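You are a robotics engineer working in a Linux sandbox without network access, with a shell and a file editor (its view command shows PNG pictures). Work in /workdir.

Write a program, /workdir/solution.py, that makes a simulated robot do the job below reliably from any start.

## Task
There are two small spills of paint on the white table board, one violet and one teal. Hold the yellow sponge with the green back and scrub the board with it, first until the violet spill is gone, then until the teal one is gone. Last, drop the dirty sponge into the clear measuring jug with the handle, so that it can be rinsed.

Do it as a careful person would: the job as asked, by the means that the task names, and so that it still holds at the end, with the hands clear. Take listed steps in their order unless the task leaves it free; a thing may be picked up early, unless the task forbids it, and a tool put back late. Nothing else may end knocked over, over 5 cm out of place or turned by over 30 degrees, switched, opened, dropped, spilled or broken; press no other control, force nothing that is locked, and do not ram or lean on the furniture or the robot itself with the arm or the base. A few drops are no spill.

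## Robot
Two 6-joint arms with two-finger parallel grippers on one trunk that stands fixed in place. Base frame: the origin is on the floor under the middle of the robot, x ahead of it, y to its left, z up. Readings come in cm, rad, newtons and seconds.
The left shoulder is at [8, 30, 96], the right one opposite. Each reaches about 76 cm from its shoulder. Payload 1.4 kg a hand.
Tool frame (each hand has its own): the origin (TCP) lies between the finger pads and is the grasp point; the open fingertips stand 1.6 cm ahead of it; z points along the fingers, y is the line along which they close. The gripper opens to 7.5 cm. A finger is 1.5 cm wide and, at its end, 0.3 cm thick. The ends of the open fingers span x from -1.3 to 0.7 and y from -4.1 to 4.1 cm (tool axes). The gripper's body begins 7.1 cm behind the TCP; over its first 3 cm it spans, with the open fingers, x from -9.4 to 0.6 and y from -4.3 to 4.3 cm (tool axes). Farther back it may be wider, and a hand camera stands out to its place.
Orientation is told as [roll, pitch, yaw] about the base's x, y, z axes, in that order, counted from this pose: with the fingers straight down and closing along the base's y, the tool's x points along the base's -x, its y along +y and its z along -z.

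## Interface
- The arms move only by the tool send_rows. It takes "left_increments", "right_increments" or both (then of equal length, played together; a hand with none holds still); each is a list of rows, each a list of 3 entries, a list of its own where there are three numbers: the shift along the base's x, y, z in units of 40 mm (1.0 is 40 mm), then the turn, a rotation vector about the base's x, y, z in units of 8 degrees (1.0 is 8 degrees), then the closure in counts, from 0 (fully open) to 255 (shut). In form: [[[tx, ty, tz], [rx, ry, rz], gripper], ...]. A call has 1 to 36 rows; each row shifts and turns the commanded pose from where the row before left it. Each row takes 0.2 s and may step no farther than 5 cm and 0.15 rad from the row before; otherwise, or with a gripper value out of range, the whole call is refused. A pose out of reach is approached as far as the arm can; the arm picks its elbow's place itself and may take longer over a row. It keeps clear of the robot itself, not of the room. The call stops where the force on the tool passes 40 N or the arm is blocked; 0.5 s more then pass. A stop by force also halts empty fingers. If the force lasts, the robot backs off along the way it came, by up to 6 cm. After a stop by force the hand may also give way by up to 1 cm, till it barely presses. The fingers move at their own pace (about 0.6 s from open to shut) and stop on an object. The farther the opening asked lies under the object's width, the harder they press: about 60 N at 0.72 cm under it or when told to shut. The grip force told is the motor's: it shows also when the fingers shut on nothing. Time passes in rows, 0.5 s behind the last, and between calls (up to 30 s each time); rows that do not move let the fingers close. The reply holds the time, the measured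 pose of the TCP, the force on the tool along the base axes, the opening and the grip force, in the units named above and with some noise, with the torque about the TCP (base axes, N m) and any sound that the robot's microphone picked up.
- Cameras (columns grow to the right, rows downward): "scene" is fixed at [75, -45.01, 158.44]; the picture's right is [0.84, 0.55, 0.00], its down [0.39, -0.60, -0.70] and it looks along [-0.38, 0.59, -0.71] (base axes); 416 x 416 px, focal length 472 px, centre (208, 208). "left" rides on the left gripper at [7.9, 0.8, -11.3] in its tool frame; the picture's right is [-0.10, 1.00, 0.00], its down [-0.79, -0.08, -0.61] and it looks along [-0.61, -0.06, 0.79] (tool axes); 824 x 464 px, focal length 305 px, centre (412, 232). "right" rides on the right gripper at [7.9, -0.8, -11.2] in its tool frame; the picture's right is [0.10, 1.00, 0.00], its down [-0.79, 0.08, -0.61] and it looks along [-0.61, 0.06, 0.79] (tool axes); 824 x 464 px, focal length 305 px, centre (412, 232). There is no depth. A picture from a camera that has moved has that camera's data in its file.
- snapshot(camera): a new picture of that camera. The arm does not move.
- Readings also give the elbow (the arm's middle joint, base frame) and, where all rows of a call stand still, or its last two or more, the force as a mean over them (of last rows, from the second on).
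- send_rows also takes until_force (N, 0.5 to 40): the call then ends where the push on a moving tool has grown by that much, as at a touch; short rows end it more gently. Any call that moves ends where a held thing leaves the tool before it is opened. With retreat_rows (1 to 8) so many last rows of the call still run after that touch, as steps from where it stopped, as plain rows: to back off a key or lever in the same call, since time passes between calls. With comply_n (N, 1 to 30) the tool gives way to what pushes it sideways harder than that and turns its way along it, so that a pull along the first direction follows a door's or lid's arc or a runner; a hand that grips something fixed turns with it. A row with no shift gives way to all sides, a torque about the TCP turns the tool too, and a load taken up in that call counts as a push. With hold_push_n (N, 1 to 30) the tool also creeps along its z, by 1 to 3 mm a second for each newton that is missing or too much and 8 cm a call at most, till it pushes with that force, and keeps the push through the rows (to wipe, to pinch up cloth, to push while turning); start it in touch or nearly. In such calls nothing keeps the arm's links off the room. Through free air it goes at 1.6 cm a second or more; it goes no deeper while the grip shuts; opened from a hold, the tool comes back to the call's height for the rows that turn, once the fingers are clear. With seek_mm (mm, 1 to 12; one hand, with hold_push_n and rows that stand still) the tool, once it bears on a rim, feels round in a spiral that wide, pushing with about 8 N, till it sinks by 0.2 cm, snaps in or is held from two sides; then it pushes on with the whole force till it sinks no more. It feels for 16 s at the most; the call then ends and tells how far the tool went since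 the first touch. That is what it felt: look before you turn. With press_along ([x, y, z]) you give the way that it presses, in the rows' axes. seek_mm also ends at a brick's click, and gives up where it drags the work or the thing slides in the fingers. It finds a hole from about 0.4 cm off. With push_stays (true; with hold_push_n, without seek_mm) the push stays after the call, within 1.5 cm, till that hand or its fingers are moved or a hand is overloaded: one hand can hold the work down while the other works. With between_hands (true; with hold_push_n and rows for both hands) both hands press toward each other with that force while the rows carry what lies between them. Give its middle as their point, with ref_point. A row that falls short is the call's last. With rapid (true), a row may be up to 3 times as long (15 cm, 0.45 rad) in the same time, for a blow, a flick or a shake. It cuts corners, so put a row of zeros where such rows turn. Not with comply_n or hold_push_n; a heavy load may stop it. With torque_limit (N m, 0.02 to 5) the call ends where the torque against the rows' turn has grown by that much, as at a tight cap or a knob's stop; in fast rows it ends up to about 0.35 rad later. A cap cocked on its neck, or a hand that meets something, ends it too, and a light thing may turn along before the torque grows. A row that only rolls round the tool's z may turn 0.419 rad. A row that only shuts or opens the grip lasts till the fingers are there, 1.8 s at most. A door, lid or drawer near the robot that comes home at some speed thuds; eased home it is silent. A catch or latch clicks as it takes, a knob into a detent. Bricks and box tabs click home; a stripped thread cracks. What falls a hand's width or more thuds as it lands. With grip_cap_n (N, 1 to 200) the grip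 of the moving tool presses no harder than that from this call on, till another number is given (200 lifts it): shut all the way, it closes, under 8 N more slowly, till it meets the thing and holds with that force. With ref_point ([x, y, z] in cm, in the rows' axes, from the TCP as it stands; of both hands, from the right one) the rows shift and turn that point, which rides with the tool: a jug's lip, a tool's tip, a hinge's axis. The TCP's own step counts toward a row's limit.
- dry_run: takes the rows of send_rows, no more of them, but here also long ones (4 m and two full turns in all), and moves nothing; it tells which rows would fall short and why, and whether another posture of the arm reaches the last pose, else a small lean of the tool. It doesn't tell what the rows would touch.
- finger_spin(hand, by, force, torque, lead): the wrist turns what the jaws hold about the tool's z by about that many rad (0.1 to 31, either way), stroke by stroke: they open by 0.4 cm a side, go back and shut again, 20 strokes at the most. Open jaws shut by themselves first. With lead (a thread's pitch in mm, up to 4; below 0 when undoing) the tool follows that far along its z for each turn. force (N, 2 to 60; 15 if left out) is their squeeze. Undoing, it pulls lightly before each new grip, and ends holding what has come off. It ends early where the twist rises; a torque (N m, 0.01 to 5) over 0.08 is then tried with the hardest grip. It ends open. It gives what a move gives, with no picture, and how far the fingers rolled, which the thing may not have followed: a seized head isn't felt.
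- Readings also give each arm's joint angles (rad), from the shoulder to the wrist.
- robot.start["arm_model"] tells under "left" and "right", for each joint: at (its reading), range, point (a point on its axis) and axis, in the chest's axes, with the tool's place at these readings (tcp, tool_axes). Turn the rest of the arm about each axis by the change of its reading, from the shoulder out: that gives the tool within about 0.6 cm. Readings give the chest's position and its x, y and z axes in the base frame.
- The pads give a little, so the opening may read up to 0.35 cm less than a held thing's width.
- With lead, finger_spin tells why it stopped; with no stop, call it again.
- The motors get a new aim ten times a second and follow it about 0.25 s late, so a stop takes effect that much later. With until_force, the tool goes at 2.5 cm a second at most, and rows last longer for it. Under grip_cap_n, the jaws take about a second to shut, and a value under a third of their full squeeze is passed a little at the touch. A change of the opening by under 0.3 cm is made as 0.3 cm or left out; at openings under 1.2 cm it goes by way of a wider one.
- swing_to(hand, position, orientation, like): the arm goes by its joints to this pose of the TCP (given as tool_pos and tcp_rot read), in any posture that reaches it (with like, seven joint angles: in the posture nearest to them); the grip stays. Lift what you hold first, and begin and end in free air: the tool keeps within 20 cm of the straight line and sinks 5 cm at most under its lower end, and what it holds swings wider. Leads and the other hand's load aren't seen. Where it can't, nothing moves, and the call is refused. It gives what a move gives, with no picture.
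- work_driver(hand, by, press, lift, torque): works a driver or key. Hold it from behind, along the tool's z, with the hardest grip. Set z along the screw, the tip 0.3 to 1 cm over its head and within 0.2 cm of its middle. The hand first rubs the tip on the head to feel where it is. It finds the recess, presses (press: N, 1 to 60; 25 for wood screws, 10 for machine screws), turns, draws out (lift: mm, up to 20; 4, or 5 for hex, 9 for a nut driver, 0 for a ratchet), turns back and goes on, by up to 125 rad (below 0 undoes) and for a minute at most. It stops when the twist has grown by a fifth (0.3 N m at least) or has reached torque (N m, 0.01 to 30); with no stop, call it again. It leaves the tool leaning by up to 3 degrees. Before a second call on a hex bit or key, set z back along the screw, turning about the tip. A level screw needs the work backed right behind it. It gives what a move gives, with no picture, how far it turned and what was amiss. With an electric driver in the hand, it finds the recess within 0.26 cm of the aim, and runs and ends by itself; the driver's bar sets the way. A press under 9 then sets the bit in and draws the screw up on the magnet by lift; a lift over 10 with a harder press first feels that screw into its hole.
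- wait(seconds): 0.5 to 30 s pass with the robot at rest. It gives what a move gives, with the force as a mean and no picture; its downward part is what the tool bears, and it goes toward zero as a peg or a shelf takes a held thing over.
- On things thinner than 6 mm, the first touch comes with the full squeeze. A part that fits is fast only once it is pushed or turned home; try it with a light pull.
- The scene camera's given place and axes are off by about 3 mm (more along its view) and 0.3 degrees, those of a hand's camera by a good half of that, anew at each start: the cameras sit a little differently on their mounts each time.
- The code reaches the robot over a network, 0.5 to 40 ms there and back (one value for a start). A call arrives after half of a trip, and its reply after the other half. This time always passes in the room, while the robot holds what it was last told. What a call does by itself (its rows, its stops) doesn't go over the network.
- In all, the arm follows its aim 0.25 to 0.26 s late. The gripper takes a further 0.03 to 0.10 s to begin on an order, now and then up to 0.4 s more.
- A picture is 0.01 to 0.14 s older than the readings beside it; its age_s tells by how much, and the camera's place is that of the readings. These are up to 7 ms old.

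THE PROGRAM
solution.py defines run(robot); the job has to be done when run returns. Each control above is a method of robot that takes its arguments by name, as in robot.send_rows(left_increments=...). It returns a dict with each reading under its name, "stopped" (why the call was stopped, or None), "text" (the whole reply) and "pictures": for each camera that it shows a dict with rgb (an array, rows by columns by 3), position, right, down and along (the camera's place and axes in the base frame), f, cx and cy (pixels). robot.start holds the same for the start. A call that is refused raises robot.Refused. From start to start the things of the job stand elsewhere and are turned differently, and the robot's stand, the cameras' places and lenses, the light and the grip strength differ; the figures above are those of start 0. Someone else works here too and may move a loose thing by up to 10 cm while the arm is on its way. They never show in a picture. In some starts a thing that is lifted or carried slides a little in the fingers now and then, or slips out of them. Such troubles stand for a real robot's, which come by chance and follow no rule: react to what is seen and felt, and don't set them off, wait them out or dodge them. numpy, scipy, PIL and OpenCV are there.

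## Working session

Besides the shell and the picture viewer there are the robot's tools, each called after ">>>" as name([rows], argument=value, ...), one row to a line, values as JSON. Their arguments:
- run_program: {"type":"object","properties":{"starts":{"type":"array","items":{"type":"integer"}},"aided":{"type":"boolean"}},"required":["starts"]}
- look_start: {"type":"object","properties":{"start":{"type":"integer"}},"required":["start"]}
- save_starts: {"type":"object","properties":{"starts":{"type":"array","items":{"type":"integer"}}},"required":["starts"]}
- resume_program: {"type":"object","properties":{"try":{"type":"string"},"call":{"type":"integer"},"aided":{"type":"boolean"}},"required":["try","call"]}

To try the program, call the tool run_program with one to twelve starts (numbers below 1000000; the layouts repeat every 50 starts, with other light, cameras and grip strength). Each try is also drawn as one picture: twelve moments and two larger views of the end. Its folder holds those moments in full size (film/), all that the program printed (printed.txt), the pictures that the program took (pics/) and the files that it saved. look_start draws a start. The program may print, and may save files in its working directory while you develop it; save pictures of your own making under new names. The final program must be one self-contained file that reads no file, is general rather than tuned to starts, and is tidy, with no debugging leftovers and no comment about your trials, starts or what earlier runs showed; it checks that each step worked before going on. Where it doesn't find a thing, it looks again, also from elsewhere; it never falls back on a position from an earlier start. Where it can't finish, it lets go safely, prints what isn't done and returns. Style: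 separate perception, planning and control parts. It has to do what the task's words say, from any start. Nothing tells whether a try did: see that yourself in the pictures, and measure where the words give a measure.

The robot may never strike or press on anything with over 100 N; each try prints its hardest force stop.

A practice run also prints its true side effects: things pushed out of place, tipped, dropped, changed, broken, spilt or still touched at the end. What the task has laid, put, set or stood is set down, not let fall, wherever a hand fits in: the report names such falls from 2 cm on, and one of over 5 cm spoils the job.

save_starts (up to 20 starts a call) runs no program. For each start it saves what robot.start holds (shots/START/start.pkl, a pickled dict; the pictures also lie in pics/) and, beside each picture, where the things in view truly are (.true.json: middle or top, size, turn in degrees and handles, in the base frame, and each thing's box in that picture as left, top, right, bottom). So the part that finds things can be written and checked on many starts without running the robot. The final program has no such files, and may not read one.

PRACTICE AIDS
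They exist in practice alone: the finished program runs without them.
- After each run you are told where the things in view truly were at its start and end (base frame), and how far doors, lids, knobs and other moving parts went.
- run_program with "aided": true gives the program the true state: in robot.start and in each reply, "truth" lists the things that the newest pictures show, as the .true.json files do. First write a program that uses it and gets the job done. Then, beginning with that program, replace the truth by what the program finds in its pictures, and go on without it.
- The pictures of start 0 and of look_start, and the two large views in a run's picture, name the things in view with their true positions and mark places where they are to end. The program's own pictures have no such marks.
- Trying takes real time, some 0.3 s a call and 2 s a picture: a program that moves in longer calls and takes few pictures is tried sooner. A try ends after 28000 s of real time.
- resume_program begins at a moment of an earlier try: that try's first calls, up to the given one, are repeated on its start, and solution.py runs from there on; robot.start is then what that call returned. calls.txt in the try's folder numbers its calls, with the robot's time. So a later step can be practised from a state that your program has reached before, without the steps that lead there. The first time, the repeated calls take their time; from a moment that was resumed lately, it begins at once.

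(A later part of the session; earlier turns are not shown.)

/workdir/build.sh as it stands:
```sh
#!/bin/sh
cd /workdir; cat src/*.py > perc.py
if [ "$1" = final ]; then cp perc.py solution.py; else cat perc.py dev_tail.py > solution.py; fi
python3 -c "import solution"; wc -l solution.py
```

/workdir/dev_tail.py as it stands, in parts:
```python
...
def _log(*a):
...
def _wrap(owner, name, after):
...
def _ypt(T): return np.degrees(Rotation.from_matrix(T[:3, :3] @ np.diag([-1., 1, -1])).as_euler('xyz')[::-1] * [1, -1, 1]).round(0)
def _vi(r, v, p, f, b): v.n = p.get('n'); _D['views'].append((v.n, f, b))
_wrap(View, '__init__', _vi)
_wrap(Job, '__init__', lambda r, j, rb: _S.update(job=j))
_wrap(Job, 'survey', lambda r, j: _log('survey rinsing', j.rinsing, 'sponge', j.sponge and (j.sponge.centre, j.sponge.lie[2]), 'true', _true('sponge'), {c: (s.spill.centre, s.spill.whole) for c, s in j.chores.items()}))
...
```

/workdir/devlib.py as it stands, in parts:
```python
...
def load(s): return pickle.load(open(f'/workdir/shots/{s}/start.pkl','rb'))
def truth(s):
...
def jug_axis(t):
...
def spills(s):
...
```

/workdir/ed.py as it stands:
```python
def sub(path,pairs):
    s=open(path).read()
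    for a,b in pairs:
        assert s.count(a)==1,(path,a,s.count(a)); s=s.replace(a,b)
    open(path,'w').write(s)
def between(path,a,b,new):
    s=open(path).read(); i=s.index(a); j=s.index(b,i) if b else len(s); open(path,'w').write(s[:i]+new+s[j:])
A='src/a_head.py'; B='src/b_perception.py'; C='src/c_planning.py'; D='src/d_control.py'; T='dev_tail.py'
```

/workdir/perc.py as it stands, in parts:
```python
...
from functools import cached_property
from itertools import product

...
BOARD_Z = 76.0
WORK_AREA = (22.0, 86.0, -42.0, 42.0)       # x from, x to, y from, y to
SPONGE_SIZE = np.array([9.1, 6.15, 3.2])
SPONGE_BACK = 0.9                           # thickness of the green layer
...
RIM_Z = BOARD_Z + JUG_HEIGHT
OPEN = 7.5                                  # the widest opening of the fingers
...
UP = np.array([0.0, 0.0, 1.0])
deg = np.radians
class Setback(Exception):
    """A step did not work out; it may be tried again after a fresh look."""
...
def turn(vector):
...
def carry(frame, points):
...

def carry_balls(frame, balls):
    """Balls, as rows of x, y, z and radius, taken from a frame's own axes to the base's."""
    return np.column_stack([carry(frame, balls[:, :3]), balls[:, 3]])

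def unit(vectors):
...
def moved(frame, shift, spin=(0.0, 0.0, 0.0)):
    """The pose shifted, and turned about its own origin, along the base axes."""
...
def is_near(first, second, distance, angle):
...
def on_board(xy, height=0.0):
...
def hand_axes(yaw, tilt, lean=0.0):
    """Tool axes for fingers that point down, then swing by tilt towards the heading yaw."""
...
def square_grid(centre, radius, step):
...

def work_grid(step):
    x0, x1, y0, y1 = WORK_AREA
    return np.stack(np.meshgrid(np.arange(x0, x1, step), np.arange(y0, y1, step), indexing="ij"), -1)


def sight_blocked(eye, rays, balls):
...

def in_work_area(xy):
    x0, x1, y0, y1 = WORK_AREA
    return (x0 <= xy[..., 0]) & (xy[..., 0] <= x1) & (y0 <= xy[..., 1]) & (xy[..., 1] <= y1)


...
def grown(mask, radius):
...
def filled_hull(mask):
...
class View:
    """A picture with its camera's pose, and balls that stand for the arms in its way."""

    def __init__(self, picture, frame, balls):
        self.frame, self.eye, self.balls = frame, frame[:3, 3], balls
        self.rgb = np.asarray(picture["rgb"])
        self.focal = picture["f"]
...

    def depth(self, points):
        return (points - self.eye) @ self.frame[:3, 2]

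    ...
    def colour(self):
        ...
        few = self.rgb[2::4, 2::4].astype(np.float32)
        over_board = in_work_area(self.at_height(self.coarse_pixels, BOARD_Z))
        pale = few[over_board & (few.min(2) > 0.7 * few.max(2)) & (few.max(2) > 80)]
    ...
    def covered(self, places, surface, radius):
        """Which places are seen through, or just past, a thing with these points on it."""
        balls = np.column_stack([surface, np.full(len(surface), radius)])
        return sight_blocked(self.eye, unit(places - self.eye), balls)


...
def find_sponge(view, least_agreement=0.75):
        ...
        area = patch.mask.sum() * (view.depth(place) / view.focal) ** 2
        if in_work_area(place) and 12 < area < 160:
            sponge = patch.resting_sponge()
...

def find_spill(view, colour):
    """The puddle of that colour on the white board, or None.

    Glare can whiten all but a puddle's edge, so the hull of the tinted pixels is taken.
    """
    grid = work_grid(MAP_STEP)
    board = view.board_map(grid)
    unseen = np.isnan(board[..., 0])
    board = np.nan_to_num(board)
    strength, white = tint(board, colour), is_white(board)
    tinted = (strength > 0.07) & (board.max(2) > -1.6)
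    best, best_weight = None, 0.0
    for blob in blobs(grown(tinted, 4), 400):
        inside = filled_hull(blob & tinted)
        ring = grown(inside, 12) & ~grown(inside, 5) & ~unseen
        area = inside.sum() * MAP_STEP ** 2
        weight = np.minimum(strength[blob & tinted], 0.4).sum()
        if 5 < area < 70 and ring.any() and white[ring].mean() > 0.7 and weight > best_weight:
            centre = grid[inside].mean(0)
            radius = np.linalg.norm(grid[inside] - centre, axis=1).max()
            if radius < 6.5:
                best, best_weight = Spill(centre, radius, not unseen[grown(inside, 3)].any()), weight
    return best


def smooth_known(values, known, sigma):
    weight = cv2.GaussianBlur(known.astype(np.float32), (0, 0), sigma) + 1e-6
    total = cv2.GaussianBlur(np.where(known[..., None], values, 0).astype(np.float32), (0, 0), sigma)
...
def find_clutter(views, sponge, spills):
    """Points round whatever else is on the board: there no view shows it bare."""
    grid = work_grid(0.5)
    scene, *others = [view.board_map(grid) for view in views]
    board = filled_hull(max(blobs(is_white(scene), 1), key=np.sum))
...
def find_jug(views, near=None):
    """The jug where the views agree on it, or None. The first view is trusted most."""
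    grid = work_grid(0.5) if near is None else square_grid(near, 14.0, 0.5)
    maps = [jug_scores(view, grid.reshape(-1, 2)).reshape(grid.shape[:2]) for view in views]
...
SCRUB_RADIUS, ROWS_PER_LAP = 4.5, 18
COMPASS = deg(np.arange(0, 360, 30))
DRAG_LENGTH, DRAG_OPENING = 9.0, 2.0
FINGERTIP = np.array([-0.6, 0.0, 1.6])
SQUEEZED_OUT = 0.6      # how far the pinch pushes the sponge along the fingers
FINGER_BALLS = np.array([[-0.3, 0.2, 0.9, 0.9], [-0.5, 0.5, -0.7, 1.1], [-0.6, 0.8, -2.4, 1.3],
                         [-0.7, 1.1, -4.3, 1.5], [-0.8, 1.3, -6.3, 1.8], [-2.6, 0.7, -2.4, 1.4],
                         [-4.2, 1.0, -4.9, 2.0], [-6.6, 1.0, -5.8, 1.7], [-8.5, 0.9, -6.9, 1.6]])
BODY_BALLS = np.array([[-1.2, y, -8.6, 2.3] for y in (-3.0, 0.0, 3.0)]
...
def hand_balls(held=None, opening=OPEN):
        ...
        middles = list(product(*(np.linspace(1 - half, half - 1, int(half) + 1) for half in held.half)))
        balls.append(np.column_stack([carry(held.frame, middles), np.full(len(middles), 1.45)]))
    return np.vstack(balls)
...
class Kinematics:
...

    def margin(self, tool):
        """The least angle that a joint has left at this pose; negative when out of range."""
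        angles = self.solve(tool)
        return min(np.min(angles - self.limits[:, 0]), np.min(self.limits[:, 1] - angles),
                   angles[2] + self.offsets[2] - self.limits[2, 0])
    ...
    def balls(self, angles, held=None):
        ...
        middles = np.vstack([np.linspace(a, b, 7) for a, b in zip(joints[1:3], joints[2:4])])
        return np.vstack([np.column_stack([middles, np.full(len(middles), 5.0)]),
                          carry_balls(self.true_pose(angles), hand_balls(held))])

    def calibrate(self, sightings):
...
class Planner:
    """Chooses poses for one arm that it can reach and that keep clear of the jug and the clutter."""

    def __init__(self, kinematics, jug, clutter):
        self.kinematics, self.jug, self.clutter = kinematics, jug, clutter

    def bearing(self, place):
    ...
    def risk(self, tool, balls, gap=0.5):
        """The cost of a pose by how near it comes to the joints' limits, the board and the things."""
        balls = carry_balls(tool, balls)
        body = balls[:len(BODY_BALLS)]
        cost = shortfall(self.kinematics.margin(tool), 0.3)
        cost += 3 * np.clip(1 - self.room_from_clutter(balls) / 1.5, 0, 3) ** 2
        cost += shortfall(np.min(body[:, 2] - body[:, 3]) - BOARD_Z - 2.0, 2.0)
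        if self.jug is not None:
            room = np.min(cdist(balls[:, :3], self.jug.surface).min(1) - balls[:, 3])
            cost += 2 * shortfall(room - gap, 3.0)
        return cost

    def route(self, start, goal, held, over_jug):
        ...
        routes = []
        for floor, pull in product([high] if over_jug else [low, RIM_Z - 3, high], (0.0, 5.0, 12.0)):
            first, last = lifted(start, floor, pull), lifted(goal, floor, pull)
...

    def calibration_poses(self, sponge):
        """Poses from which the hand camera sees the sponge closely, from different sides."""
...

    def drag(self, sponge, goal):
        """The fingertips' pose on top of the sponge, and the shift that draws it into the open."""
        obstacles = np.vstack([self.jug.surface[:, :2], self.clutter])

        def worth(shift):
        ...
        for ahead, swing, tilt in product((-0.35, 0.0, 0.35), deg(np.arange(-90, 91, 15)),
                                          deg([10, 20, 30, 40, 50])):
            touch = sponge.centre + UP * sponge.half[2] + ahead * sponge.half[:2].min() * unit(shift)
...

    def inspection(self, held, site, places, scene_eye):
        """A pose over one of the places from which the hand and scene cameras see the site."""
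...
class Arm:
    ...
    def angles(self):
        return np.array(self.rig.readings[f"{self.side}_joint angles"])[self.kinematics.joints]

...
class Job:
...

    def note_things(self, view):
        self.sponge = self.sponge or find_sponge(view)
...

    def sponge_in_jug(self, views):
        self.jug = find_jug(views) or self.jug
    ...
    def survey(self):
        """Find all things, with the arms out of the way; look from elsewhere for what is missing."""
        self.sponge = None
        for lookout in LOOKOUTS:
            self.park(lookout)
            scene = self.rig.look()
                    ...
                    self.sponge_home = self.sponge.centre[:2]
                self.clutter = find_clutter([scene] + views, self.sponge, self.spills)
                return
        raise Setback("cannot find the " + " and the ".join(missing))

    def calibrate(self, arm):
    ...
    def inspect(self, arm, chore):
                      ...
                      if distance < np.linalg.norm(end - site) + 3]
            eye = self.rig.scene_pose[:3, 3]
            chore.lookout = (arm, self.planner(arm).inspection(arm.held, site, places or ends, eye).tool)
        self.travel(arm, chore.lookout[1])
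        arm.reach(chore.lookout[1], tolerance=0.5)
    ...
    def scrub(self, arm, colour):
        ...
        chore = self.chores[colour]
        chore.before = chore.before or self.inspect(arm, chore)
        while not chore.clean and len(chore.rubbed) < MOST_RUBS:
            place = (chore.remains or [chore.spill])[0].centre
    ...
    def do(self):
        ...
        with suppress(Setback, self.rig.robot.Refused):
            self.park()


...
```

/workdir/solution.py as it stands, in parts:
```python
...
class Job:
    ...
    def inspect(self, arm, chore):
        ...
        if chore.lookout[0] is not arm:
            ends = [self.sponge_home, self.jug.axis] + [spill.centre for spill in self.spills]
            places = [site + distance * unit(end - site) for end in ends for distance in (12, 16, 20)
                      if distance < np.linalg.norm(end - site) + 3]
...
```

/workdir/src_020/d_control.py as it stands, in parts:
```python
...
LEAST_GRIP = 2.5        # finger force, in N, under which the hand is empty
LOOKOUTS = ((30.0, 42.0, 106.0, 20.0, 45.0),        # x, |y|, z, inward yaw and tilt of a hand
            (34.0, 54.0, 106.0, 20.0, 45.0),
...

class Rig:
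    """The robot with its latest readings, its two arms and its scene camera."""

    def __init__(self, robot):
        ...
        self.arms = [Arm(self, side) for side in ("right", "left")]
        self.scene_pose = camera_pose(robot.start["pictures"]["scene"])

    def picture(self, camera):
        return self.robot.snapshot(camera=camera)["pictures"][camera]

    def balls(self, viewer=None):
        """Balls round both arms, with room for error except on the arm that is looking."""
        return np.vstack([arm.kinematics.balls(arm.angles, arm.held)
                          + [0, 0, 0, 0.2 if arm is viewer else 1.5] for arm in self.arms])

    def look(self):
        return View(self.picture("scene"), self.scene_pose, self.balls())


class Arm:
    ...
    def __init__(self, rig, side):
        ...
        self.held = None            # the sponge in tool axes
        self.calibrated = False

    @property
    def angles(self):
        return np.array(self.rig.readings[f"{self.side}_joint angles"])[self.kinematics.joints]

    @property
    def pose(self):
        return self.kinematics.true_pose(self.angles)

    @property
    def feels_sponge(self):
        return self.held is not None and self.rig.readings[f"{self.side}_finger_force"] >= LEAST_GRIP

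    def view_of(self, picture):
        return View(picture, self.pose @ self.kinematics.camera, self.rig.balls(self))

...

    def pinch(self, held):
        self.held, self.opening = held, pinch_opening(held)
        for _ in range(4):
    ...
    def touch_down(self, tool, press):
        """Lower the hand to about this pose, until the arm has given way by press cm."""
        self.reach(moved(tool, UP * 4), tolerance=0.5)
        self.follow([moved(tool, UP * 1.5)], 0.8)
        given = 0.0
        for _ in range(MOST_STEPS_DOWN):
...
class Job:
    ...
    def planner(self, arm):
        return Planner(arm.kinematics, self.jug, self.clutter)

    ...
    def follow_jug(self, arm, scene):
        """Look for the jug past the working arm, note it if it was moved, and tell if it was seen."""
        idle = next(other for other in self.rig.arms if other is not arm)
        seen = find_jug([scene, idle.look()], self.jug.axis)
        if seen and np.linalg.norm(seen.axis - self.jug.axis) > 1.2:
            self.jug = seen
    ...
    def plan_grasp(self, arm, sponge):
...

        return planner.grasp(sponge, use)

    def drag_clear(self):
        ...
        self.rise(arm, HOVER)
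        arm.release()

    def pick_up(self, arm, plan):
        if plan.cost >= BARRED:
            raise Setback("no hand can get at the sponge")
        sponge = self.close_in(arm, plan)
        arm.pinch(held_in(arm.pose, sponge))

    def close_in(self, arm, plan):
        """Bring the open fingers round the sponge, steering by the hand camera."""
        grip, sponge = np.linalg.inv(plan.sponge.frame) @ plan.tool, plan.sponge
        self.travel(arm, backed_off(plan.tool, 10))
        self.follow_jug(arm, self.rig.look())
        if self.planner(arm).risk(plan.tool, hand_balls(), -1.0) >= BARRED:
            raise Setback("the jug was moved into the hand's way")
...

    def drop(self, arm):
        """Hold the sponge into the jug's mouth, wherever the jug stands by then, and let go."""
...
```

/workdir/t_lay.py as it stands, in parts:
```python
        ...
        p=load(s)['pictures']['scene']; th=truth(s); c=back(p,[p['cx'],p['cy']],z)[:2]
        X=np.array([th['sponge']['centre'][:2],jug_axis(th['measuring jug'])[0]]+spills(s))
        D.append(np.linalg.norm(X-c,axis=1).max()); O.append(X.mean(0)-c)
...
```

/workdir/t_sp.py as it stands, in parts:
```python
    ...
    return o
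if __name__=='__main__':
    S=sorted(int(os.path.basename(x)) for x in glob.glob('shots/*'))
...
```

```bash
cd /workdir && python3 - <<'E'
from ed import *
sub(A,[("""WORK_AREA = (22.0, 86.0, -42.0, 42.0)       # x from, x to, y from, y to
""","""SEARCH_RANGE = 42.0                         # how far from the middle of the work things are sought
"""),
("""def work_grid(step):
    x0, x1, y0, y1 = WORK_AREA
    return np.stack(np.meshgrid(np.arange(x0, x1, step), np.arange(y0, y1, step), indexing="ij"), -1)
""","""def round_grid(centre, radius, step):
    grid = square_grid(centre, radius, step).reshape(-1, 2)
    return grid[np.linalg.norm(grid - centre[:2], axis=1) <= radius + 0.01]
"""),
("""def in_work_area(xy):
    x0, x1, y0, y1 = WORK_AREA
    return (x0 <= xy[..., 0]) & (xy[..., 0] <= x1) & (y0 <= xy[..., 1]) & (xy[..., 1] <= y1)
""","""def room_between(balls, others):
    return np.min(cdist(balls[:, :3], others[:, :3]) - balls[:, 3:] - others[:, 3])
"""),
])
sub(B,[('''    """A picture with its camera's pose, and balls that stand for the arms in its way."""

    def __init__(self, picture, frame, balls):
        self.frame, self.eye, self.balls = frame, frame[:3, 3], balls
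''','''    """A picture with its camera's pose, balls for the arms in its way, and the middle of the work."""

    def __init__(self, picture, frame, balls, site):
        self.frame, self.eye, self.balls, self.site = frame, frame[:3, 3], balls, site
'''),
('''    def depth(self, points):
''','''    def search_grid(self, step):
        return square_grid(self.site, SEARCH_RANGE, step)

    def is_searched(self, places):
        return np.abs(places[..., :2] - self.site).max(-1) <= SEARCH_RANGE

    def depth(self, points):
'''),
("in_work_area(self.at_height(","self.is_searched(self.at_height("),
("if in_work_area(place) and","if view.is_searched(place) and"),
("    grid = work_grid(0.5)\n    scene, *others","    grid = views[0].search_grid(0.5)\n    scene, *others"),
("grid = work_grid(0.5) if near","grid = views[0].search_grid(0.5) if near"),
])
between(B,'def find_spill(view, colour):','def smooth_known','''def find_spill(view, colour):
    """The puddle of that colour, or None. Unlike other things, it has bare board all round it.

    Glare can whiten all but a puddle's edge, so the hull of the tinted pixels is taken.
    """
    grid = view.search_grid(MAP_STEP)
    board = view.board_map(grid)
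    unseen = np.isnan(board[..., 0])
    board = np.nan_to_num(board)
    strength, white = tint(board, colour), is_white(board)
    tinted = (strength > 0.07) & (board.max(2) > -1.6)
    best, best_weight = None, 0.0
    for blob in blobs(grown(tinted, 4), 400):
        inside = filled_hull(blob & tinted)
        ring = grown(inside, 12) & ~grown(inside, 5) & ~unseen
        area, whole = inside.sum() * MAP_STEP ** 2, not unseen[grown(inside, 3)].any()
        weight = np.minimum(strength[blob & tinted], 0.4).sum() * (3 if whole else 1)
        bare = ring.any() and white[ring].mean() > 0.88 and board[ring].mean(1).std() < 0.14
        if bare and 6 < area < 70 and weight > best_weight:
            centre = grid[inside].mean(0)
            radius = np.linalg.norm(grid[inside] - centre, axis=1).max()
            if radius < 6.5:
                best, best_weight = Spill(centre, radius, whole), weight
    return best


''')
sub(C,[("""COMPASS = deg(np.arange(0, 360, 30))
""","""COMPASS = deg(np.arange(0, 360, 30))
BEAM_MIDDLE, BEAM_HALF = np.array([4.0, 0.0, 82.5]), np.array([12.0, 42.0, 2.5])    # it bears the arms
LIMB_RADIUS = 5.0
PERCHES = ((30.0, 42.0, 106.0), (28.0, 34.0, 110.0), (38.0, 40.0, 108.0), (38.0, 24.0, 110.0),
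           (30.0, 16.0, 110.0))     # x, |y| and z of a hand that is high up and near the robot
PERCH_LIMIT = 50.0                  # the |y| beyond which a wall may stand
"""),
("""        return np.vstack([np.column_stack([middles, np.full(len(middles), 5.0)]),
                          carry_balls(self.true_pose(angles), hand_balls(held))])
""","""        return np.vstack([balls_at(middles, LIMB_RADIUS),
                          carry_balls(self.true_pose(angles), hand_balls(held))])

    def room_from_body(self, angles, balls):
        \"\"\"The hand's room from the beam and the upper arm, both truly and as the robot reckons it.\"\"\"
        rooms = []
        for links in (self.links(angles), self.links(angles + self.offsets)):
            hand = carry_balls(links[-1] @ self.tool, balls)
            shoulder, elbow = carry(links[1], self.points[1]), carry(links[2], self.points[2])
            limb = np.vstack([self.base, self.base - 4 * UP, np.linspace(shoulder, elbow, 7)])
            beyond = np.maximum(np.abs(hand[:, :3] - BEAM_MIDDLE) - BEAM_HALF, 0)
            rooms += [np.min(np.linalg.norm(beyond, axis=1) - hand[:, 3]) - 1.5,
                      room_between(hand, balls_at(limb, LIMB_RADIUS))]
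        return min(rooms)
"""),
("balls.append(np.column_stack([carry(held.frame, middles), np.full(len(middles), 1.45)]))","balls.append(balls_at(carry(held.frame, middles), 1.45))"),
('''    """Chooses poses for one arm that it can reach and that keep clear of the jug and the clutter."""

    def __init__(self, kinematics, jug, clutter):
        self.kinematics, self.jug, self.clutter = kinematics, jug, clutter
''','''    """Chooses poses for one arm that it can reach and that keep clear of the robot and the things."""

    def __init__(self, kinematics, other_arm, scene_eye, jug, clutter):
        self.kinematics, self.other_arm, self.scene_eye = kinematics, other_arm, scene_eye
        self.jug, self.clutter = jug, clutter
'''),
('''        """The cost of a pose by how near it comes to the joints' limits, the board and the things."""
        balls = carry_balls(tool, balls)
        body = balls[:len(BODY_BALLS)]
        cost = shortfall(self.kinematics.margin(tool), 0.3)
''','''        """The cost of a pose by how near it comes to the joints' limits, the robot and the things."""
        angles = self.kinematics.solve(tool)
        cost = shortfall(self.kinematics.margin(angles), 0.3)
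        if tool[0, 3] < 45:
            cost += 2 * shortfall(self.kinematics.room_from_body(angles, balls), 2.5)
        balls = carry_balls(tool, balls)
        body = balls[:len(BODY_BALLS)]
        cost += shortfall(room_between(balls, self.other_arm) - 2.0, 3.0)
'''),
('''    def margin(self, tool):
        """The least angle that a joint has left at this pose; negative when out of range."""
        angles = self.solve(tool)
''','''    def margin(self, angles):
        """The least angle that a joint has left; negative when out of range."""
'''),
("(0.0, 5.0, 12.0)):","(0.0, 5.0, 12.0, -8.0)):"),
("for floor, pull in product([high] if over_jug else [low, RIM_Z - 3, high], ","for floor, pull in product([high] if over_jug else [low, RIM_Z - 3, high], "),
])
between(C,'    def calibration_poses','    def drag(','''    def blind_spots(self, tool, held, points):
        """Two masks: the points that the hand camera misses, and those hidden from the scene camera."""
        camera = tool @ self.kinematics.camera
        local = carry(np.linalg.inv(camera), points)
        arm = self.kinematics.balls(self.kinematics.solve(tool), held) + [0, 0, 0, 0.5]
        missed = (np.any(np.abs(local[:, :2]) > local[:, 2:] * [1.25, 0.7], axis=1)
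                  | sight_blocked(camera[:3, 3], unit(points - camera[:3, 3]), arm))
        hidden = sight_blocked(self.scene_eye, unit(points - self.scene_eye), arm + [0, 0, 0, 1.5])
        return np.array([missed, hidden])

    def lookouts(self, points):
        """Poses out of the way for looking over the points. Each shows what those before it do not."""
        outward, balls, options = np.sign(self.kinematics.base[1]), hand_balls(), []
        for (x, y, z), yaw, tilt in product(PERCHES, deg([-20, 0, 20, 40, 60]), deg([0, 15, 30, 45])):
            tool = pose(hand_axes(-outward * yaw, tilt), (x, outward * y, z))
            if np.max(outward * carry(tool, balls[:, :3])[:, 1] + balls[:, 3]) <= PERCH_LIMIT:
                cost = self.risk(tool, balls) + (PERCH_LIMIT - y + x) / 20
                options.append((Plan(cost, tool), self.blind_spots(tool, None, points)))
        weights, poses = np.ones((2, len(points))), []
        for _ in range(LOOKOUTS):
            weights *= np.array([[3.0], [8.0]]) / weights.sum(1, keepdims=True)
            best, blind = min(options, key=lambda option: option[0].cost + np.sum(weights * option[1]))
            poses.append(best.tool)
            options = [option for option in options if not is_near(option[0].tool, best.tool, 5, deg(25))]
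            weights[~blind] *= 0.1
        return poses

    def calibration_poses(self, sponge):
        """Poses from which the hand camera sees the sponge closely, from different sides."""
        def facing(yaw, tilt, lean, back):
            axes = hand_axes(self.bearing(sponge.centre) + yaw, tilt, lean)
            return pose(axes, sponge.centre + axes @ [1.5, 0.0, -back])

        poses, balls = [], hand_balls()
        for yaw, tilt, lean in deg([[0, 25, 0], [45, 25, 0], [0, 12, 20], [0, 42, 0], [0, 12, -20],
                                    [-45, 25, 0], [0, 0, 0]]):
            options = (facing(yaw, tilt - less, lean, back)
                       for less, back in product(deg([0, 12, 24, 36]), (13, 17, 21, 26)))
            poses += islice((tool for tool in options if self.risk(tool, balls, 3.0) < BARRED), 1)
        return poses

    def grasp(self, sponge, use, failed):
        """The best grasp across the sponge, unlike the failed ones; use(held) rates the hold."""
        balls, best = hand_balls(), Plan(np.inf, None)

        def option(side, tilt, lean):
            tool = grasp_pose(side, tilt, lean)
            cost = sum(self.risk(backed_off(tool, back), balls) for back in (0, 5, 10))
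            cost += 4 * sum(is_near(tool, other, 2.0, deg(10)) for other in failed)
            return Plan(cost + 4 * abs(tilt - deg(23)) + (lean / deg(6)) ** 2, tool, side)

        sides = [sponge.turned(angle) for angle in deg([0, 90, 180, 270])]
        for tilt, side in product(GRASP_TILTS, [side for side in sides if 2 * side.half[1] < OPEN]):
            plan = cheapest(option(side, tilt, lean) for lean in deg([0, -5, 5, -10, 10]))
            if plan.cost < min(best.cost, BARRED):
                plan = replace(plan, cost=plan.cost + use(held_in(grasp_pose(side, tilt), side)))
            best = cheapest([best, plan])
        return best

''')
between(C,'    def inspection(','    def drop(','''    def inspection(self, held, site, places):
        """A pose over one of the places from which the hand and scene cameras see the site."""
        plans, balls, points = [], hand_balls(held), on_board(round_grid(site, 8.0, 2.0))
        for place, swing in product(places, deg([0, 25, -25, 50, -50, 75, -75, 100, -100])):
            tool = holding_over(held, place, self.bearing(place) + swing, HOVER + 2)
            missed, hidden = self.blind_spots(tool, held, points).mean(1)
            distance = np.linalg.norm(points - carry(tool, self.kinematics.camera[:3, 3]), axis=1).mean()
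            plans.append(Plan(self.risk(tool, balls, 2.0) + 8 * missed + 3 * hidden + distance / 10
                              + 0.3 * abs(swing), tool))
        return cheapest(plans)

''')
sub(C,[("""        obstacles = np.vstack([self.jug.surface[:, :2], self.clutter])
""","""        beam = BEAM_MIDDLE + np.linspace(BEAM_HALF * [1, -1, 1], BEAM_HALF, 30)
        obstacles = np.vstack([self.jug.surface[:, :2], self.clutter, beam[:, :2]])
"""),
("deg([10, 20, 30, 40, 50])):","deg(np.arange(-10, 51, 10))):"),
("DRAG_LENGTH, DRAG_OPENING = 9.0, 2.0\n","GRASP_TILTS = deg([24, 18, 30, 36, 11, 4, -3, -10])\nDRAG_LENGTH, DRAG_OPENING = 9.0, 2.0\n"),
("LIMB_RADIUS = 5.0\n","LIMB_RADIUS = 5.0\nLOOKOUTS = 4\n"),
("""            room = np.min(cdist(balls[:, :3], self.jug.surface).min(1) - balls[:, 3])
            cost += 2 * shortfall(room - gap, 3.0)
""","""            cost += 2 * shortfall(room_between(balls, balls_at(self.jug.surface, gap)), 3.0)
"""),
])
sub(A,[("from itertools import product","from itertools import islice, product"),
('''def carry_balls(frame, balls):
    """Balls, as rows of x, y, z and radius, taken from a frame's own axes to the base's."""
''','''def balls_at(points, radius):
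    """Balls, as rows of x, y, z and radius."""
    return np.column_stack([points, np.full(len(points), radius)])


def carry_balls(frame, balls):
''')])
sub(B,[("""        balls = np.column_stack([surface, np.full(len(surface), radius)])
        return sight_blocked(self.eye, unit(places - self.eye), balls)
""","""        return sight_blocked(self.eye, unit(places - self.eye), balls_at(surface, radius))
""")])
between(D,'LOOKOUTS = (','\n\nclass Rig','')
sub(D,[("""        self.scene_pose = camera_pose(robot.start["pictures"]["scene"])
""","""        self.scene_pose = camera_pose(robot.start["pictures"]["scene"])
        # The scene camera is aimed over the middle of the work, at the height of the robot's chest.
        along, eye = self.scene_pose[:3, 2:].T
        self.site = (eye + along * (robot.start["chest position"][2] - eye[2]) / along[2])[:2]
"""),
("""    def balls(self, viewer=None):
        \"\"\"Balls round both arms, with room for error except on the arm that is looking.\"\"\"
        return np.vstack([arm.kinematics.balls(arm.angles, arm.held)
                          + [0, 0, 0, 0.2 if arm is viewer else 1.5] for arm in self.arms])

    def look(self):
        return View(self.picture("scene"), self.scene_pose, self.balls())
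""","""    def view(self, picture, frame, viewer=None):
        \"\"\"A view in which the arms are masked, with room for error except on the one that looks.\"\"\"
        balls = [arm.balls + [0, 0, 0, 0.2 if arm is viewer else 1.5] for arm in self.arms]
        return View(picture, frame, np.vstack(balls), self.site)

    def look(self):
        return self.view(self.picture("scene"), self.scene_pose)
"""),
("""    @property
    def feels_sponge(self):
""","""    @property
    def balls(self):
        return self.kinematics.balls(self.angles, self.held)

    @property
    def other(self):
        return next(arm for arm in self.rig.arms if arm is not self)

    @property
    def feels_sponge(self):
"""),
("return View(picture, self.pose @ self.kinematics.camera, self.rig.balls(self))","return self.rig.view(picture, self.pose @ self.kinematics.camera, self)"),
("""        self.calibrated = False

""","""        self.calibrated = False
        self.failed_grasps = []

"""),
("""    def pinch(self, held):
""","""    def confirm(self, goal, tolerance):
        if not is_near(self.pose, goal, tolerance, tolerance * deg(6)):
            raise Setback(f"the {self.side} arm does not get to its pose")

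    def pinch(self, held):
"""),
("""        self.reach(moved(tool, UP * 4), tolerance=0.5)
""","""        self.reach(moved(tool, UP * 4), tolerance=0.5)
        self.confirm(moved(tool, UP * 4), 2.5)
"""),
("return Planner(arm.kinematics, self.jug, self.clutter)","return Planner(arm.kinematics, arm.other.balls, self.rig.scene_pose[:3, 3], self.jug,\n                       self.clutter)"),
("""        idle = next(other for other in self.rig.arms if other is not arm)
        seen = find_jug([scene, idle.look()], self.jug.axis)
""","""        seen = find_jug([scene, arm.other.look()], self.jug.axis)
"""),
("return planner.grasp(sponge, use)","return planner.grasp(sponge, use, arm.failed_grasps)"),
("""        sponge = self.close_in(arm, plan)
        arm.pinch(held_in(arm.pose, sponge))
""","""        try:
            sponge = self.close_in(arm, plan)
            arm.pinch(held_in(arm.pose, sponge))
            self.get_clear(arm)
            self.check_hold(arm)
        except Setback:
            arm.failed_grasps.append(plan.tool)
            raise
"""),
("""                arm.release()
                arm.follow([moved(plan.tool, UP * 4), high], 1.5)
""","""                arm.confirm(plan.tool, 1.2)
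                arm.release()
                arm.follow([moved(plan.tool, UP * 4), high], 1.5)
"""),
])
E
grep -n "def park" -A6 src/d_control.py; grep -n "def glance" -A62 src/d_control.py | head -5
```

```text
218:    def park(self, lookout=LOOKOUTS[0]):
219-        x, y, z, yaw, tilt = lookout
220-        for arm in self.rig.arms:
221-            outward = np.sign(arm.kinematics.base[1])
222-            self.travel(arm, pose(hand_axes(-outward * deg(yaw), deg(tilt)), (x, outward * y, z)))
223-
224-    # ---- Looking ----
241:    def glance(self):
242-        """Note the spills before anything moves. A better view replaces these notes later."""
243-        scene = self.rig.look()
244-        for colour in COLOURS:
245-            spill = find_spill(scene, colour)
```

```bash
cd /workdir && python3 - <<'E'
from ed import *
sub(D,[("""        try:
            sponge = self.close_in(arm, plan)
            arm.pinch(held_in(arm.pose, sponge))
            self.get_clear(arm)
            self.check_hold(arm)
        except Setback:
            arm.failed_grasps.append(plan.tool)
            raise
""","""        arm.tried_grasps.append(plan.tool)
        sponge = self.close_in(arm, plan)
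        arm.pinch(held_in(arm.pose, sponge))
"""),
("self.failed_grasps = []","self.tried_grasps = []"),("arm.failed_grasps)","arm.tried_grasps)")])
sub(C,[("def grasp(self, sponge, use, failed):","def grasp(self, sponge, use, tried):"),("unlike the failed ones; use(held)","unlike those tried before; use(held)"),("for other in failed)","for other in tried)")])
between(D,'    def park(self','    # ---- Looking','''    def lookouts(self):
        """Poses for both arms that show the known things above all, and the board round them."""
        places = [spill.centre for spill in self.spills]
        places += [] if self.sponge is None else [self.sponge.centre[:2]]
        points = [on_board(round_grid(self.rig.site, 30.0, 10.0))]
        points += [on_board(round_grid(place, 6.0, 3.0)) for place in places]
        points += [] if self.jug is None else [self.jug.surface[::10]]
        return list(zip(*(self.planner(arm).lookouts(np.vstack(points)) for arm in self.rig.arms)))

    def park(self, lookout):
        for arm, tool in zip(self.rig.arms, lookout):
            self.travel(arm, tool)

''')
between(D,'    def glance(self','    def note_things','''    def glance(self):
        """Note the things before anything moves. Better views replace these notes later."""
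        scene = self.rig.look()
        self.note_things(scene)
        self.jug = find_jug([scene])
        for chore in self.chores.values():
            chore.spill = replace(chore.spill, whole=False)

''')
sub(D,[("""        self.sponge = None
        for lookout in LOOKOUTS:
""","""        lookouts, self.sponge = self.lookouts(), None
        for lookout in lookouts:
"""),
("""                self.clutter = find_clutter([scene] + views, self.sponge, self.spills)
                return
""","""                self.clutter = find_clutter([scene] + views, self.sponge, self.spills)
                self.park(lookouts[0])
                return
"""),
("""            self.park()
""","""            self.park(self.lookouts()[0])
"""),
("""            eye = self.rig.scene_pose[:3, 3]
            chore.lookout = (arm, self.planner(arm).inspection(arm.held, site, places or ends, eye).tool)
""","""            plan = self.planner(arm).inspection(arm.held, site, places or ends)
            if plan.cost >= BARRED:
                raise Setback("this hold gives no look at the paint")
            chore.lookout = (arm, plan.tool)
"""),
("""        chore.before = chore.before or self.inspect(arm, chore)
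""","""        if chore.before is None:
            before = self.inspect(arm, chore)
            for view in reversed(before):
                self.note_spill(view, colour)
            chore.before = before
"""),
])
between(D,'    def note_things','    def sponge_in_jug','''    def note_spill(self, view, colour):
        """Note a spill that is new, or of which only a part was seen so far."""
        chore = self.chores.get(colour)
        if chore is None or not (chore.spill.whole or chore.before):
            spill = find_spill(view, colour)
            if spill and chore is None:
                self.chores[colour] = Chore(spill)
            elif spill and spill.whole:
                chore.spill = spill

    def note_things(self, view):
        self.sponge = self.sponge or find_sponge(view)
        for colour in self.dirty:
            self.note_spill(view, colour)

''')
s=open(T).read().replace("def _vi(r, v, p, f, b):","def _vi(r, v, p, f, b, site):").replace("_wrap(Job, '__init__'","_wrap(Job, 'park', lambda r, j, l: _log('park', [(t[:3, 3], _ypt(t)[:2]) for t in l]))\n_wrap(Job, '__init__'")
open(T,'w').write(s)
E
./build.sh && cat > t_look.py <<'E'
# glance on saved starts, then what the planned lookouts show of the true things
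import sys,time,types,perc as P
from devlib import *
from multiprocessing import Pool
np.set_printoptions(precision=1,suppress=True,linewidth=170)
def ypt(T): return np.degrees(P.Rotation.from_matrix(T[:3,:3]@np.diag([-1.,1,-1])).as_euler('xyz')[::-1]*[1,-1,1]).round(0)
def one(s):
    d=load(s); th=truth(s); J=P.Job(types.SimpleNamespace(start=d,snapshot=lambda camera:d)); J.glance(); o=[]
    j,a=jug_axis(th['measuring jug']); sp=np.array(th['sponge']['centre'][:2])
    if J.sponge is None or np.linalg.norm(J.sponge.centre[:2]-sp)>1.5: o.append('sponge?')
    if J.jug is None or np.linalg.norm(J.jug.axis-j)>1.5: o.append('jug %s'%(J.jug and J.jug.axis-j))
    for c,t in zip(P.COLOURS,spills(s)):
        if c not in J.chores or np.linalg.norm(J.chores[c].spill.centre-t)>1.5: o.append('%s %s'%(c,c in J.chores and J.chores[c].spill.centre-t))
    t=time.time(); L=J.lookouts(); t=time.time()-t
    X=[P.on_board(P.round_grid(x,r,r/2)) for x,r in zip([sp]+spills(s),(6,4.5,4.5))]+[P.Jug(j,np.array([a])).surface]
    B=[[J.planner(arm).blind_spots(T,None,x) for x in X] for arm,T in zip(J.rig.arms,L[0])]
    hid=np.array([(B[0][i][1]|B[1][i][1]).mean() for i in range(4)])
    return '%d %s | %s hid %s miss R %s L %s'%(s,' '.join(o),' '.join('%d,%d/%d,%d'%(T[0,3].round(),abs(T[1,3].round()),*ypt(T)[:2]) for T in L[0]),hid,*[np.array([b[0].mean() for b in bb]) for bb in B])
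if __name__=='__main__':
    S=[int(x) for x in sys.argv[1:]] or list(range(32))+[75,77,125,127,177]
    print('\n'.join(Pool(4).map(one,S)).replace('. ',' ').replace('.]',']').replace('  ',' '))
E
python3 t_look.py
```

```text
1657 solution.py
0 | 30,42/20,45 30,42/-20,45 hid [0 0 0 0] miss R [0 0 0 0] L [0 0.1 0 0 ]
1 teal [1.2 1.1] | 30,42/20,45 30,42/-20,45 hid [0 0 0 0] miss R [0 0 0 0] L [0 0 0 0]
2 | 30,42/20,30 30,42/-20,45 hid [0 0 0 0] miss R [0 0 0 0] L [0 0.3 0 0 ]
3 | 30,42/20,30 30,42/-20,30 hid [0 0 0 0] miss R [0 0 0 0] L [0 0 0 0]
4 | 30,42/20,30 30,42/-20,45 hid [0 0 0 0] miss R [0 0 0 0] L [0 0 0 0]
5 | 30,42/20,30 30,42/-20,45 hid [0 0 0 0] miss R [0 0 0 0] L [0 0 0 0]
6 jug None | 30,42/20,30 30,42/-20,45 hid [0 0 0 0] miss R [0 0 0 0] L [0 0 0 0]
7 | 30,42/20,30 30,42/-20,45 hid [0 0 0 0] miss R [0 0 0 0] L [0 0 0 0]
8 | 30,42/20,45 30,42/-20,45 hid [0 0 0 0] miss R [0 0 0 0] L [0 0 0 0]
9 sponge? teal False | 30,42/20,45 30,42/-20,45 hid [0 0 0 0] miss R [0 0 0 0] L [0 0 0 0]
10 | 30,42/20,45 30,42/-20,30 hid [0 0 0 0] miss R [0 0 0 0] L [0 0 0 0.2]
11 | 30,42/20,45 30,42/-20,45 hid [0 0 0 0] miss R [0 0 0 0] L [0 0 0 0]
12 | 30,42/20,30 30,42/-20,30 hid [0 0 0 0] miss R [0 0 0 0] L [0 0 0 0.1]
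13 | 30,42/20,30 30,42/-20,30 hid [0 0 0 0] miss R [0 0 0 0] L [0 0 0 0.1]
14 | 30,42/20,45 30,42/-20,45 hid [0 0 0 0] miss R [0 0 0 0] L [0 0.3 0 0 ]
15 | 30,42/20,30 30,42/-20,45 hid [0 0 0 0] miss R [0 0 0 0] L [0 0.3 0 0 ]
16 | 30,42/20,30 30,42/-20,45 hid [0 0 0 0] miss R [0 0 0 0] L [0 0.3 0 0 ]
17 | 30,42/20,45 30,42/-20,45 hid [0 0 0 0] miss R [0 0 0 0] L [0 0 0 0]
18 teal False | 30,42/20,30 30,42/-20,45 hid [0 0 0 0] miss R [0 0 0 0] L [0 0 0 0]
19 | 30,42/20,45 30,42/-20,45 hid [0 0 0 0] miss R [0 0 0 0] L [0 0 0 0]
20 | 30,42/20,30 30,42/-20,30 hid [0 0 0 0] miss R [0 0 0 0] L [0 0 0 0.2]
21 jug None violet False | 30,42/20,30 30,42/-20,45 hid [0 0 0 0] miss R [0 0 0 0.1] L [0 0 0 0]
22 | 30,42/20,30 30,42/-20,45 hid [0 0 0 0] miss R [0 0 0 0] L [0 0 0 0]
23 | 30,42/20,30 30,42/-20,30 hid [0 0 0 0] miss R [0 0 0 0] L [0 0 0 0.2]
24 | 30,42/20,45 30,42/-20,45 hid [0 0 0 0] miss R [0 0 0 0] L [0 0 0 0]
25 | 30,42/20,30 30,42/-20,30 hid [0 0 0 0] miss R [0 0 0 0.1] L [0 0 0 0.3]
26 | 30,42/20,30 30,42/-20,45 hid [0 0 0 0] miss R [0 0 0 0] L [0 0 0 0]
27 | 30,42/0,30 28,34/-40,45 hid [0 0 0 0] miss R [1 1 1 0] L [0 0 0 0]
28 | 30,42/20,45 30,42/-20,30 hid [0 0 0 0] miss R [0 0 0 0] L [0 0 0 0.1]
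29 | 30,42/20,45 30,42/-20,45 hid [0 0 0 0] miss R [0 0 0 0] L [0 0 0 0]
30 | 30,42/20,30 30,42/-20,30 hid [0 0 0 0] miss R [0 0 0 0] L [0 0 0 0.1]
31 | 30,42/20,45 30,42/-20,45 hid [0 0 0 0] miss R [0 0 0 0] L [0 0 0 0]
75 | 30,42/20,30 30,42/-20,30 hid [0 0 0 0] miss R [0 0 0 0.1] L [0 0 0 0.3]
77 teal [0.3 2.6] | 30,42/0,30 28,34/-40,45 hid [0 0 0 0] miss R [1 1 1 0] L [0 0 0 0]
125 | 30,42/20,30 30,42/-20,30 hid [0 0 0 0] miss R [0 0 0 0.1] L [0 0 0 0.3]
127 teal False | 30,42/20,30 30,42/-20,30 hid [0 0 0 0] miss R [1 0.7 1 0.1] L [1 0.4 1 0 ]
177 teal False | 30,42/20,30 28,34/-40,45 hid [0 0 0 0] miss R [1 0.7 1 0.1] L [0 0 0 0]
```

```bash
cd /workdir && cat > t_virt.py <<'E'
import sys,time,types,perc as P
from devlib import *
from multiprocessing import Pool
np.set_printoptions(precision=0,suppress=True,linewidth=170)
def ypt(T): return np.degrees(P.Rotation.from_matrix(T[:3,:3]@np.diag([-1.,1,-1])).as_euler('xyz')[::-1]*[1,-1,1]).round(0)
D0=load(27)
def setup(st,seed):
    rng=np.random.default_rng(seed); a=np.radians(st[2]); R=np.array([[np.cos(a),-np.sin(a)],[np.sin(a),np.cos(a)]]); B=lambda p:(np.array(p,float)-st[:2])@R.T
    d=dict(D0); J=P.Job(types.SimpleNamespace(start=d))
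    while True:
        sp=[rng.uniform(28.5,44.5),rng.uniform(-6.6,6)]; jg=[rng.uniform(54,66),rng.uniform(2,19)]
        if np.linalg.norm(np.subtract(sp,jg))>18 and np.hypot(sp[0]-40,sp[1]-12.8)>10 and np.hypot(jg[0]-53.5,jg[1]+1)>10: break
    J.sponge=P.Sponge(P.pose(P.turn(P.UP*rng.uniform(0,np.pi)),P.on_board(B(sp),1.6)),np.eye(3)); J.sponge_home=J.sponge.centre[:2]
    h=rng.uniform(0,6.28); J.jug=P.Jug(B(jg),h+np.radians([-8,0,8]))
    for c,p in zip(P.COLOURS,((40,12.8),(38,-15.2))): J.chores[c]=P.Chore(P.Spill(B(p),3.7,True))
    J.clutter=B([(x,y) for x in(52,55) for y in np.arange(-41,-0.9,1)])
    J.rig.site=B((40,3)); J.rig.scene_pose=P.pose(np.eye(3),[*B((rng.uniform(70,110),rng.uniform(-30,80))),160])
    for arm,T in zip(J.rig.arms,J.lookouts()[0]):
        q=np.zeros(7); q[arm.kinematics.joints]=arm.kinematics.solve(T); d[arm.side+'_joint angles']=q
    return J
def one(a):
    st,seed=a; J=setup(st,seed); t=time.time()
    plans={arm:J.plan_grasp(arm,J.sponge) for arm in J.rig.arms}; t=time.time()-t
    arm=min(plans,key=lambda k:plans[k].cost); p=plans[arm]; pl=J.planner(arm); o=dict(st=st,seed=seed,arm=arm.side[0],cost=p.cost,t=t,sp=J.sponge.centre[:2],ypt=ypt(p.tool),ncal=len(pl.calibration_poses(J.sponge)),cramped=pl.is_cramped(p))
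    if o['cramped']:
        goal=np.mean([s.centre for s in J.spills],0); dr=P.cheapest(J.planner(k).drag(J.sponge,goal) for k in J.rig.arms); o['drag']=(round(dr.cost),dr.shift[:2]); return o
    held=P.held_in(p.tool,p.sponge); sc=[pl.scrub(held,s.centre) for s in J.spills]; o['scrub']=np.array([x.cost for x in sc]); o['drop']=round(pl.drop(held).cost); ins=[]
    for s in J.spills:
        site=s.centre; ends=[J.sponge_home,J.jug.axis]+[x.centre for x in J.spills]
        places=[site+k*P.unit(e-site) for e in ends for k in(12,16,20) if k<np.linalg.norm(e-site)+3]; ins.append(pl.inspection(held,site,places).cost)
    o['insp']=np.array(ins); return o
if __name__=='__main__':
    ST=[(0,0,0),(5,0,0),(5,15,0),(10,20,0),(5,35,0),(10,35,0),(10,40,0),(10,45,0),(15,35,0),(15,45,0),(5,35,45),(5,45,45),(10,40,45),(15,45,45),(15,35,45)]
    N=int(sys.argv[1]); R=Pool(4).map(one,[(s,k) for s in ST for k in range(N)],1)
    for s in ST:
        r=[o for o in R if o['st']==s]; print(s,''.join(o['arm'] for o in r),'cost',np.array([o['cost'] for o in r]),'tilt',np.array([o['ypt'][1] for o in r]),'cal',min(o['ncal'] for o in r),'t %.1f'%max(o['t'] for o in r))
    for o in R:
        if o['cramped'] or o['cost']>30 or o['ncal']<5 or o['insp'].max()>8: print({k:v for k,v in o.items() if k not in('t','cost')}.__repr__().replace('array','').replace("'",'').replace('np.','').replace('  ',' '))
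E
time python3 t_virt.py 8
```

```text
(0, 0, 0) lrrrrrlr cost [ 0.  0.  0.  5.  0.  0.  0. 13.] tilt [24. 24. 24. 18. 24. 24. 24. 30.] cal 6 t 8.6
(5, 0, 0) rrrlrrrr cost [ 0. -0. -0.  3. -0.  2.  1.  9.] tilt [ 18.  18.  18.  24.  18.  18.  18. -10.] cal 7 t 7.9
(5, 15, 0) rrrrrrrr cost [-0.  0.  0.  1.  0.  3. -0. 10.] tilt [ 11.  18.  18.  11.  18.  18.  11. -10.] cal 7 t 5.3
(10, 20, 0) rrrrrlrr cost [   1.    5.    4.    2.   -0. 7910.   -0.   14.] tilt [ 11.  11.  -3. -10.  11.  36.   4. -10.] cal 6 t 3.8
(5, 35, 0) rrrrrrrr cost [ 0. -0. -0.  2. -0.  2.  0.  9.] tilt [ 18.  18.  18.  11.  18.  18.  18. -10.] cal 7 t 2.7
(10, 35, 0) rrrrrlrr cost [  -0.    4.    4.    3.    1. 7913.    0.    9.] tilt [ 11.  11.  -3.  -3.  18.  36.   4. -10.] cal 2 t 2.7
(10, 40, 0) rrrrrrrr cost [  -0.    4.    2.    3.    1. 8160.    0.   10.] tilt [ 11.  11.   4.  -3.  18. -10.   4. -10.] cal 6 t 2.6
(10, 45, 0) rrrrrrrr cost [  -0.   -0.   -0.    3.    1. 7910.    0.    9.] tilt [ 11.  11.  11.   4.  18.  36.  11. -10.] cal 7 t 2.0
(15, 35, 0) rrrrrrrr cost [    1.  8828.  8485.  8485.     0. 11105.     1.  6517.] tilt [  4.  18.   4.  11.   4. -10.  -3. -10.] cal 6 t 1.7
(15, 45, 0) rrrrrrrr cost [   1.    1.    1.    6.    1. 8486.    1.   15.] tilt [  4.   4.   4. -10.   4.  -3.   4. -10.] cal 6 t 1.7
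(5, 35, 45) rrrrrrrr cost [ 1.  1.  1.  1. 26.  1.  3.  4.] tilt [24. 24. 24. 24. 11. 24. 30. 36.] cal 4 t 5.8
(5, 45, 45) rrrrlrrr cost [  4.   4.  20.   3. 173.   3.   4.   4.] tilt [36. 36. 24. 36. 36. 36. 36. 36.] cal 2 t 3.4
(10, 40, 45) rrrrrrrr cost [0. 0. 0. 0. 1. 0. 3. 4.] tilt [24. 24. 24. 24. 24. 24. 30. 36.] cal 6 t 5.5
(15, 45, 45) rrrrrrrr cost [0. 0. 0. 0. 1. 0. 3. 4.] tilt [18. 24. 24. 24. 24. 24. 30. 18.] cal 6 t 4.8
(15, 35, 45) rrrrrrrr cost [0. 0. 0. 0. 0. 0. 2. 3.] tilt [24. 24. 24. 24. 24. 24.  4. 11.] cal 6 t 3.5
{st: (10, 20, 0), seed: 5, arm: l, sp: ([ 19., -14.]), ypt: ([-102.,  36., -10.]), ncal: 7, cramped: True_, drag: (8, ([ 9., -2.]))}
{st: (10, 35, 0), seed: 5, arm: l, sp: ([ 19., -29.]), ypt: ([-102.,  36., -10.]), ncal: 2, cramped: True_, drag: (12, ([ 8., -5.]))}
{st: (10, 40, 0), seed: 5, arm: r, sp: ([ 19., -34.]), ypt: ([ 78., -10., 10.]), ncal: 6, cramped: True_, drag: (9, ([ 9., -2.]))}
{st: (10, 45, 0), seed: 5, arm: r, sp: ([ 19., -39.]), ypt: ([-102.,  36., -10.]), ncal: 7, cramped: True_, drag: (8, ([ 8., -5.]))}
{st: (15, 35, 0), seed: 1, arm: r, sp: ([ 18., -36.]), ypt: ([-81., 18., -10.]), ncal: 6, cramped: True_, drag: (12, ([9., 0.]))}
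{st: (15, 35, 0), seed: 2, arm: r, sp: ([ 18., -38.]), ypt: ([-72.,  4., -10.]), ncal: 6, cramped: True_, drag: (13, ([9., 0.]))}
{st: (15, 35, 0), seed: 3, arm: r, sp: ([ 15., -39.]), ypt: ([17., 11., 10.]), ncal: 6, cramped: True_, drag: (7197, ([9., 2.]))}
{st: (15, 35, 0), seed: 5, arm: r, sp: ([ 14., -29.]), ypt: ([ 78., -10., 10.]), ncal: 6, cramped: True_, drag: (18179, ([-9., 0.]))}
{st: (15, 35, 0), seed: 7, arm: r, sp: ([ 18., -31.]), ypt: ([-37., -10., -10.]), ncal: 6, cramped: True_, drag: (2221, ([ 8., -5.]))}
{st: (15, 45, 0), seed: 5, arm: r, sp: ([ 14., -39.]), ypt: ([-102.,  -3., -10.]), ncal: 6, cramped: True_, drag: (16171, ([-9., -2.]))}
{st: (5, 35, 45), seed: 0, arm: r, sp: ([55., -3.]), ypt: ([-25., 24.,  5.]), ncal: 4, cramped: False_, scrub: ([0., 0.]), drop: 0, insp: ([4., 3.])}
{st: (5, 35, 45), seed: 4, arm: r, sp: ([52., 2.]), ypt: ([109., 11., -10.]), ncal: 4, cramped: False_, scrub: ([ 3., 20.]), drop: 0, insp: ([1823., 1765.])}
{st: (5, 45, 45), seed: 0, arm: r, sp: ([ 63., -10.]), ypt: ([-25., 36., -0.]), ncal: 2, cramped: False_, scrub: ([0., 0.]), drop: 3, insp: ([4., 4.])}
{st: (5, 45, 45), seed: 4, arm: l, sp: ([59., -5.]), ypt: ([-71., 36., 10.]), ncal: 2, cramped: False_, scrub: ([  0., 1000.]), drop: 2, insp: ([9., 9.])}
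{st: (5, 45, 45), seed: 6, arm: r, sp: ([ 56., -11.]), ypt: ([-2., 36., -0.]), ncal: 4, cramped: False_, scrub: ([1., 0.]), drop: 2, insp: ([4., 4.])}
real	1m9.129s
user	2m14.828s
sys	0m0.133s
```

```bash
cd /workdir && python3 - <<'E'
from ed import *
sub(C,[("""            options = (facing(yaw, tilt - less, lean, back)
                       for less, back in product(deg([0, 12, 24, 36]), (13, 17, 21, 26)))
""","""            options = (facing(yaw, tilt + change, lean, back)
                       for change, back in product(deg([0, -12, 12, -24, 24, -36]), (13, 17, 21, 26)))
""")])
sub(D,[("""            ends = [self.sponge_home, self.jug.axis] + [spill.centre for spill in self.spills]
""","""            ends = [self.sponge_home, self.jug.axis, arm.kinematics.base[:2]]
            ends += [spill.centre for spill in self.spills]
"""),("inspection(arm.held, site, places or ends)","inspection(arm.held, site, places)")])
sub('t_virt.py',[("ends=[J.sponge_home,J.jug.axis]+","ends=[J.sponge_home,J.jug.axis,arm.kinematics.base[:2]]+")])
E
./build.sh && python3 t_virt.py 8 | grep -E "45\), seed|45\) " | grep -v ", 0)"; echo "MOST_ROUNDS = 5" >> solution.py
```

```text
1658 solution.py
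(5, 35, 45) rrrrrrrr cost [ 1.  1.  1.  1. 26.  1.  3.  4.] tilt [24. 24. 24. 24. 11. 24. 30. 36.] cal 7 t 6.4
(5, 45, 45) rrrrlrrr cost [  4.   4.  20.   3. 173.   3.   4.   4.] tilt [36. 36. 24. 36. 36. 36. 36. 36.] cal 6 t 3.5
(10, 40, 45) rrrrrrrr cost [0. 0. 0. 0. 1. 0. 3. 4.] tilt [24. 24. 24. 24. 24. 24. 30. 36.] cal 7 t 6.0
(15, 45, 45) rrrrrrrr cost [0. 0. 0. 0. 1. 0. 3. 4.] tilt [18. 24. 24. 24. 24. 24. 30. 18.] cal 7 t 5.3
(15, 35, 45) rrrrrrrr cost [0. 0. 0. 0. 0. 0. 2. 3.] tilt [24. 24. 24. 24. 24. 24.  4. 11.] cal 7 t 3.8
{st: (5, 45, 45), seed: 4, arm: l, sp: ([59., -5.]), ypt: ([-71., 36., 10.]), ncal: 6, cramped: False_, scrub: ([  0., 1000.]), drop: 2, insp: ([4., 5.])}
```

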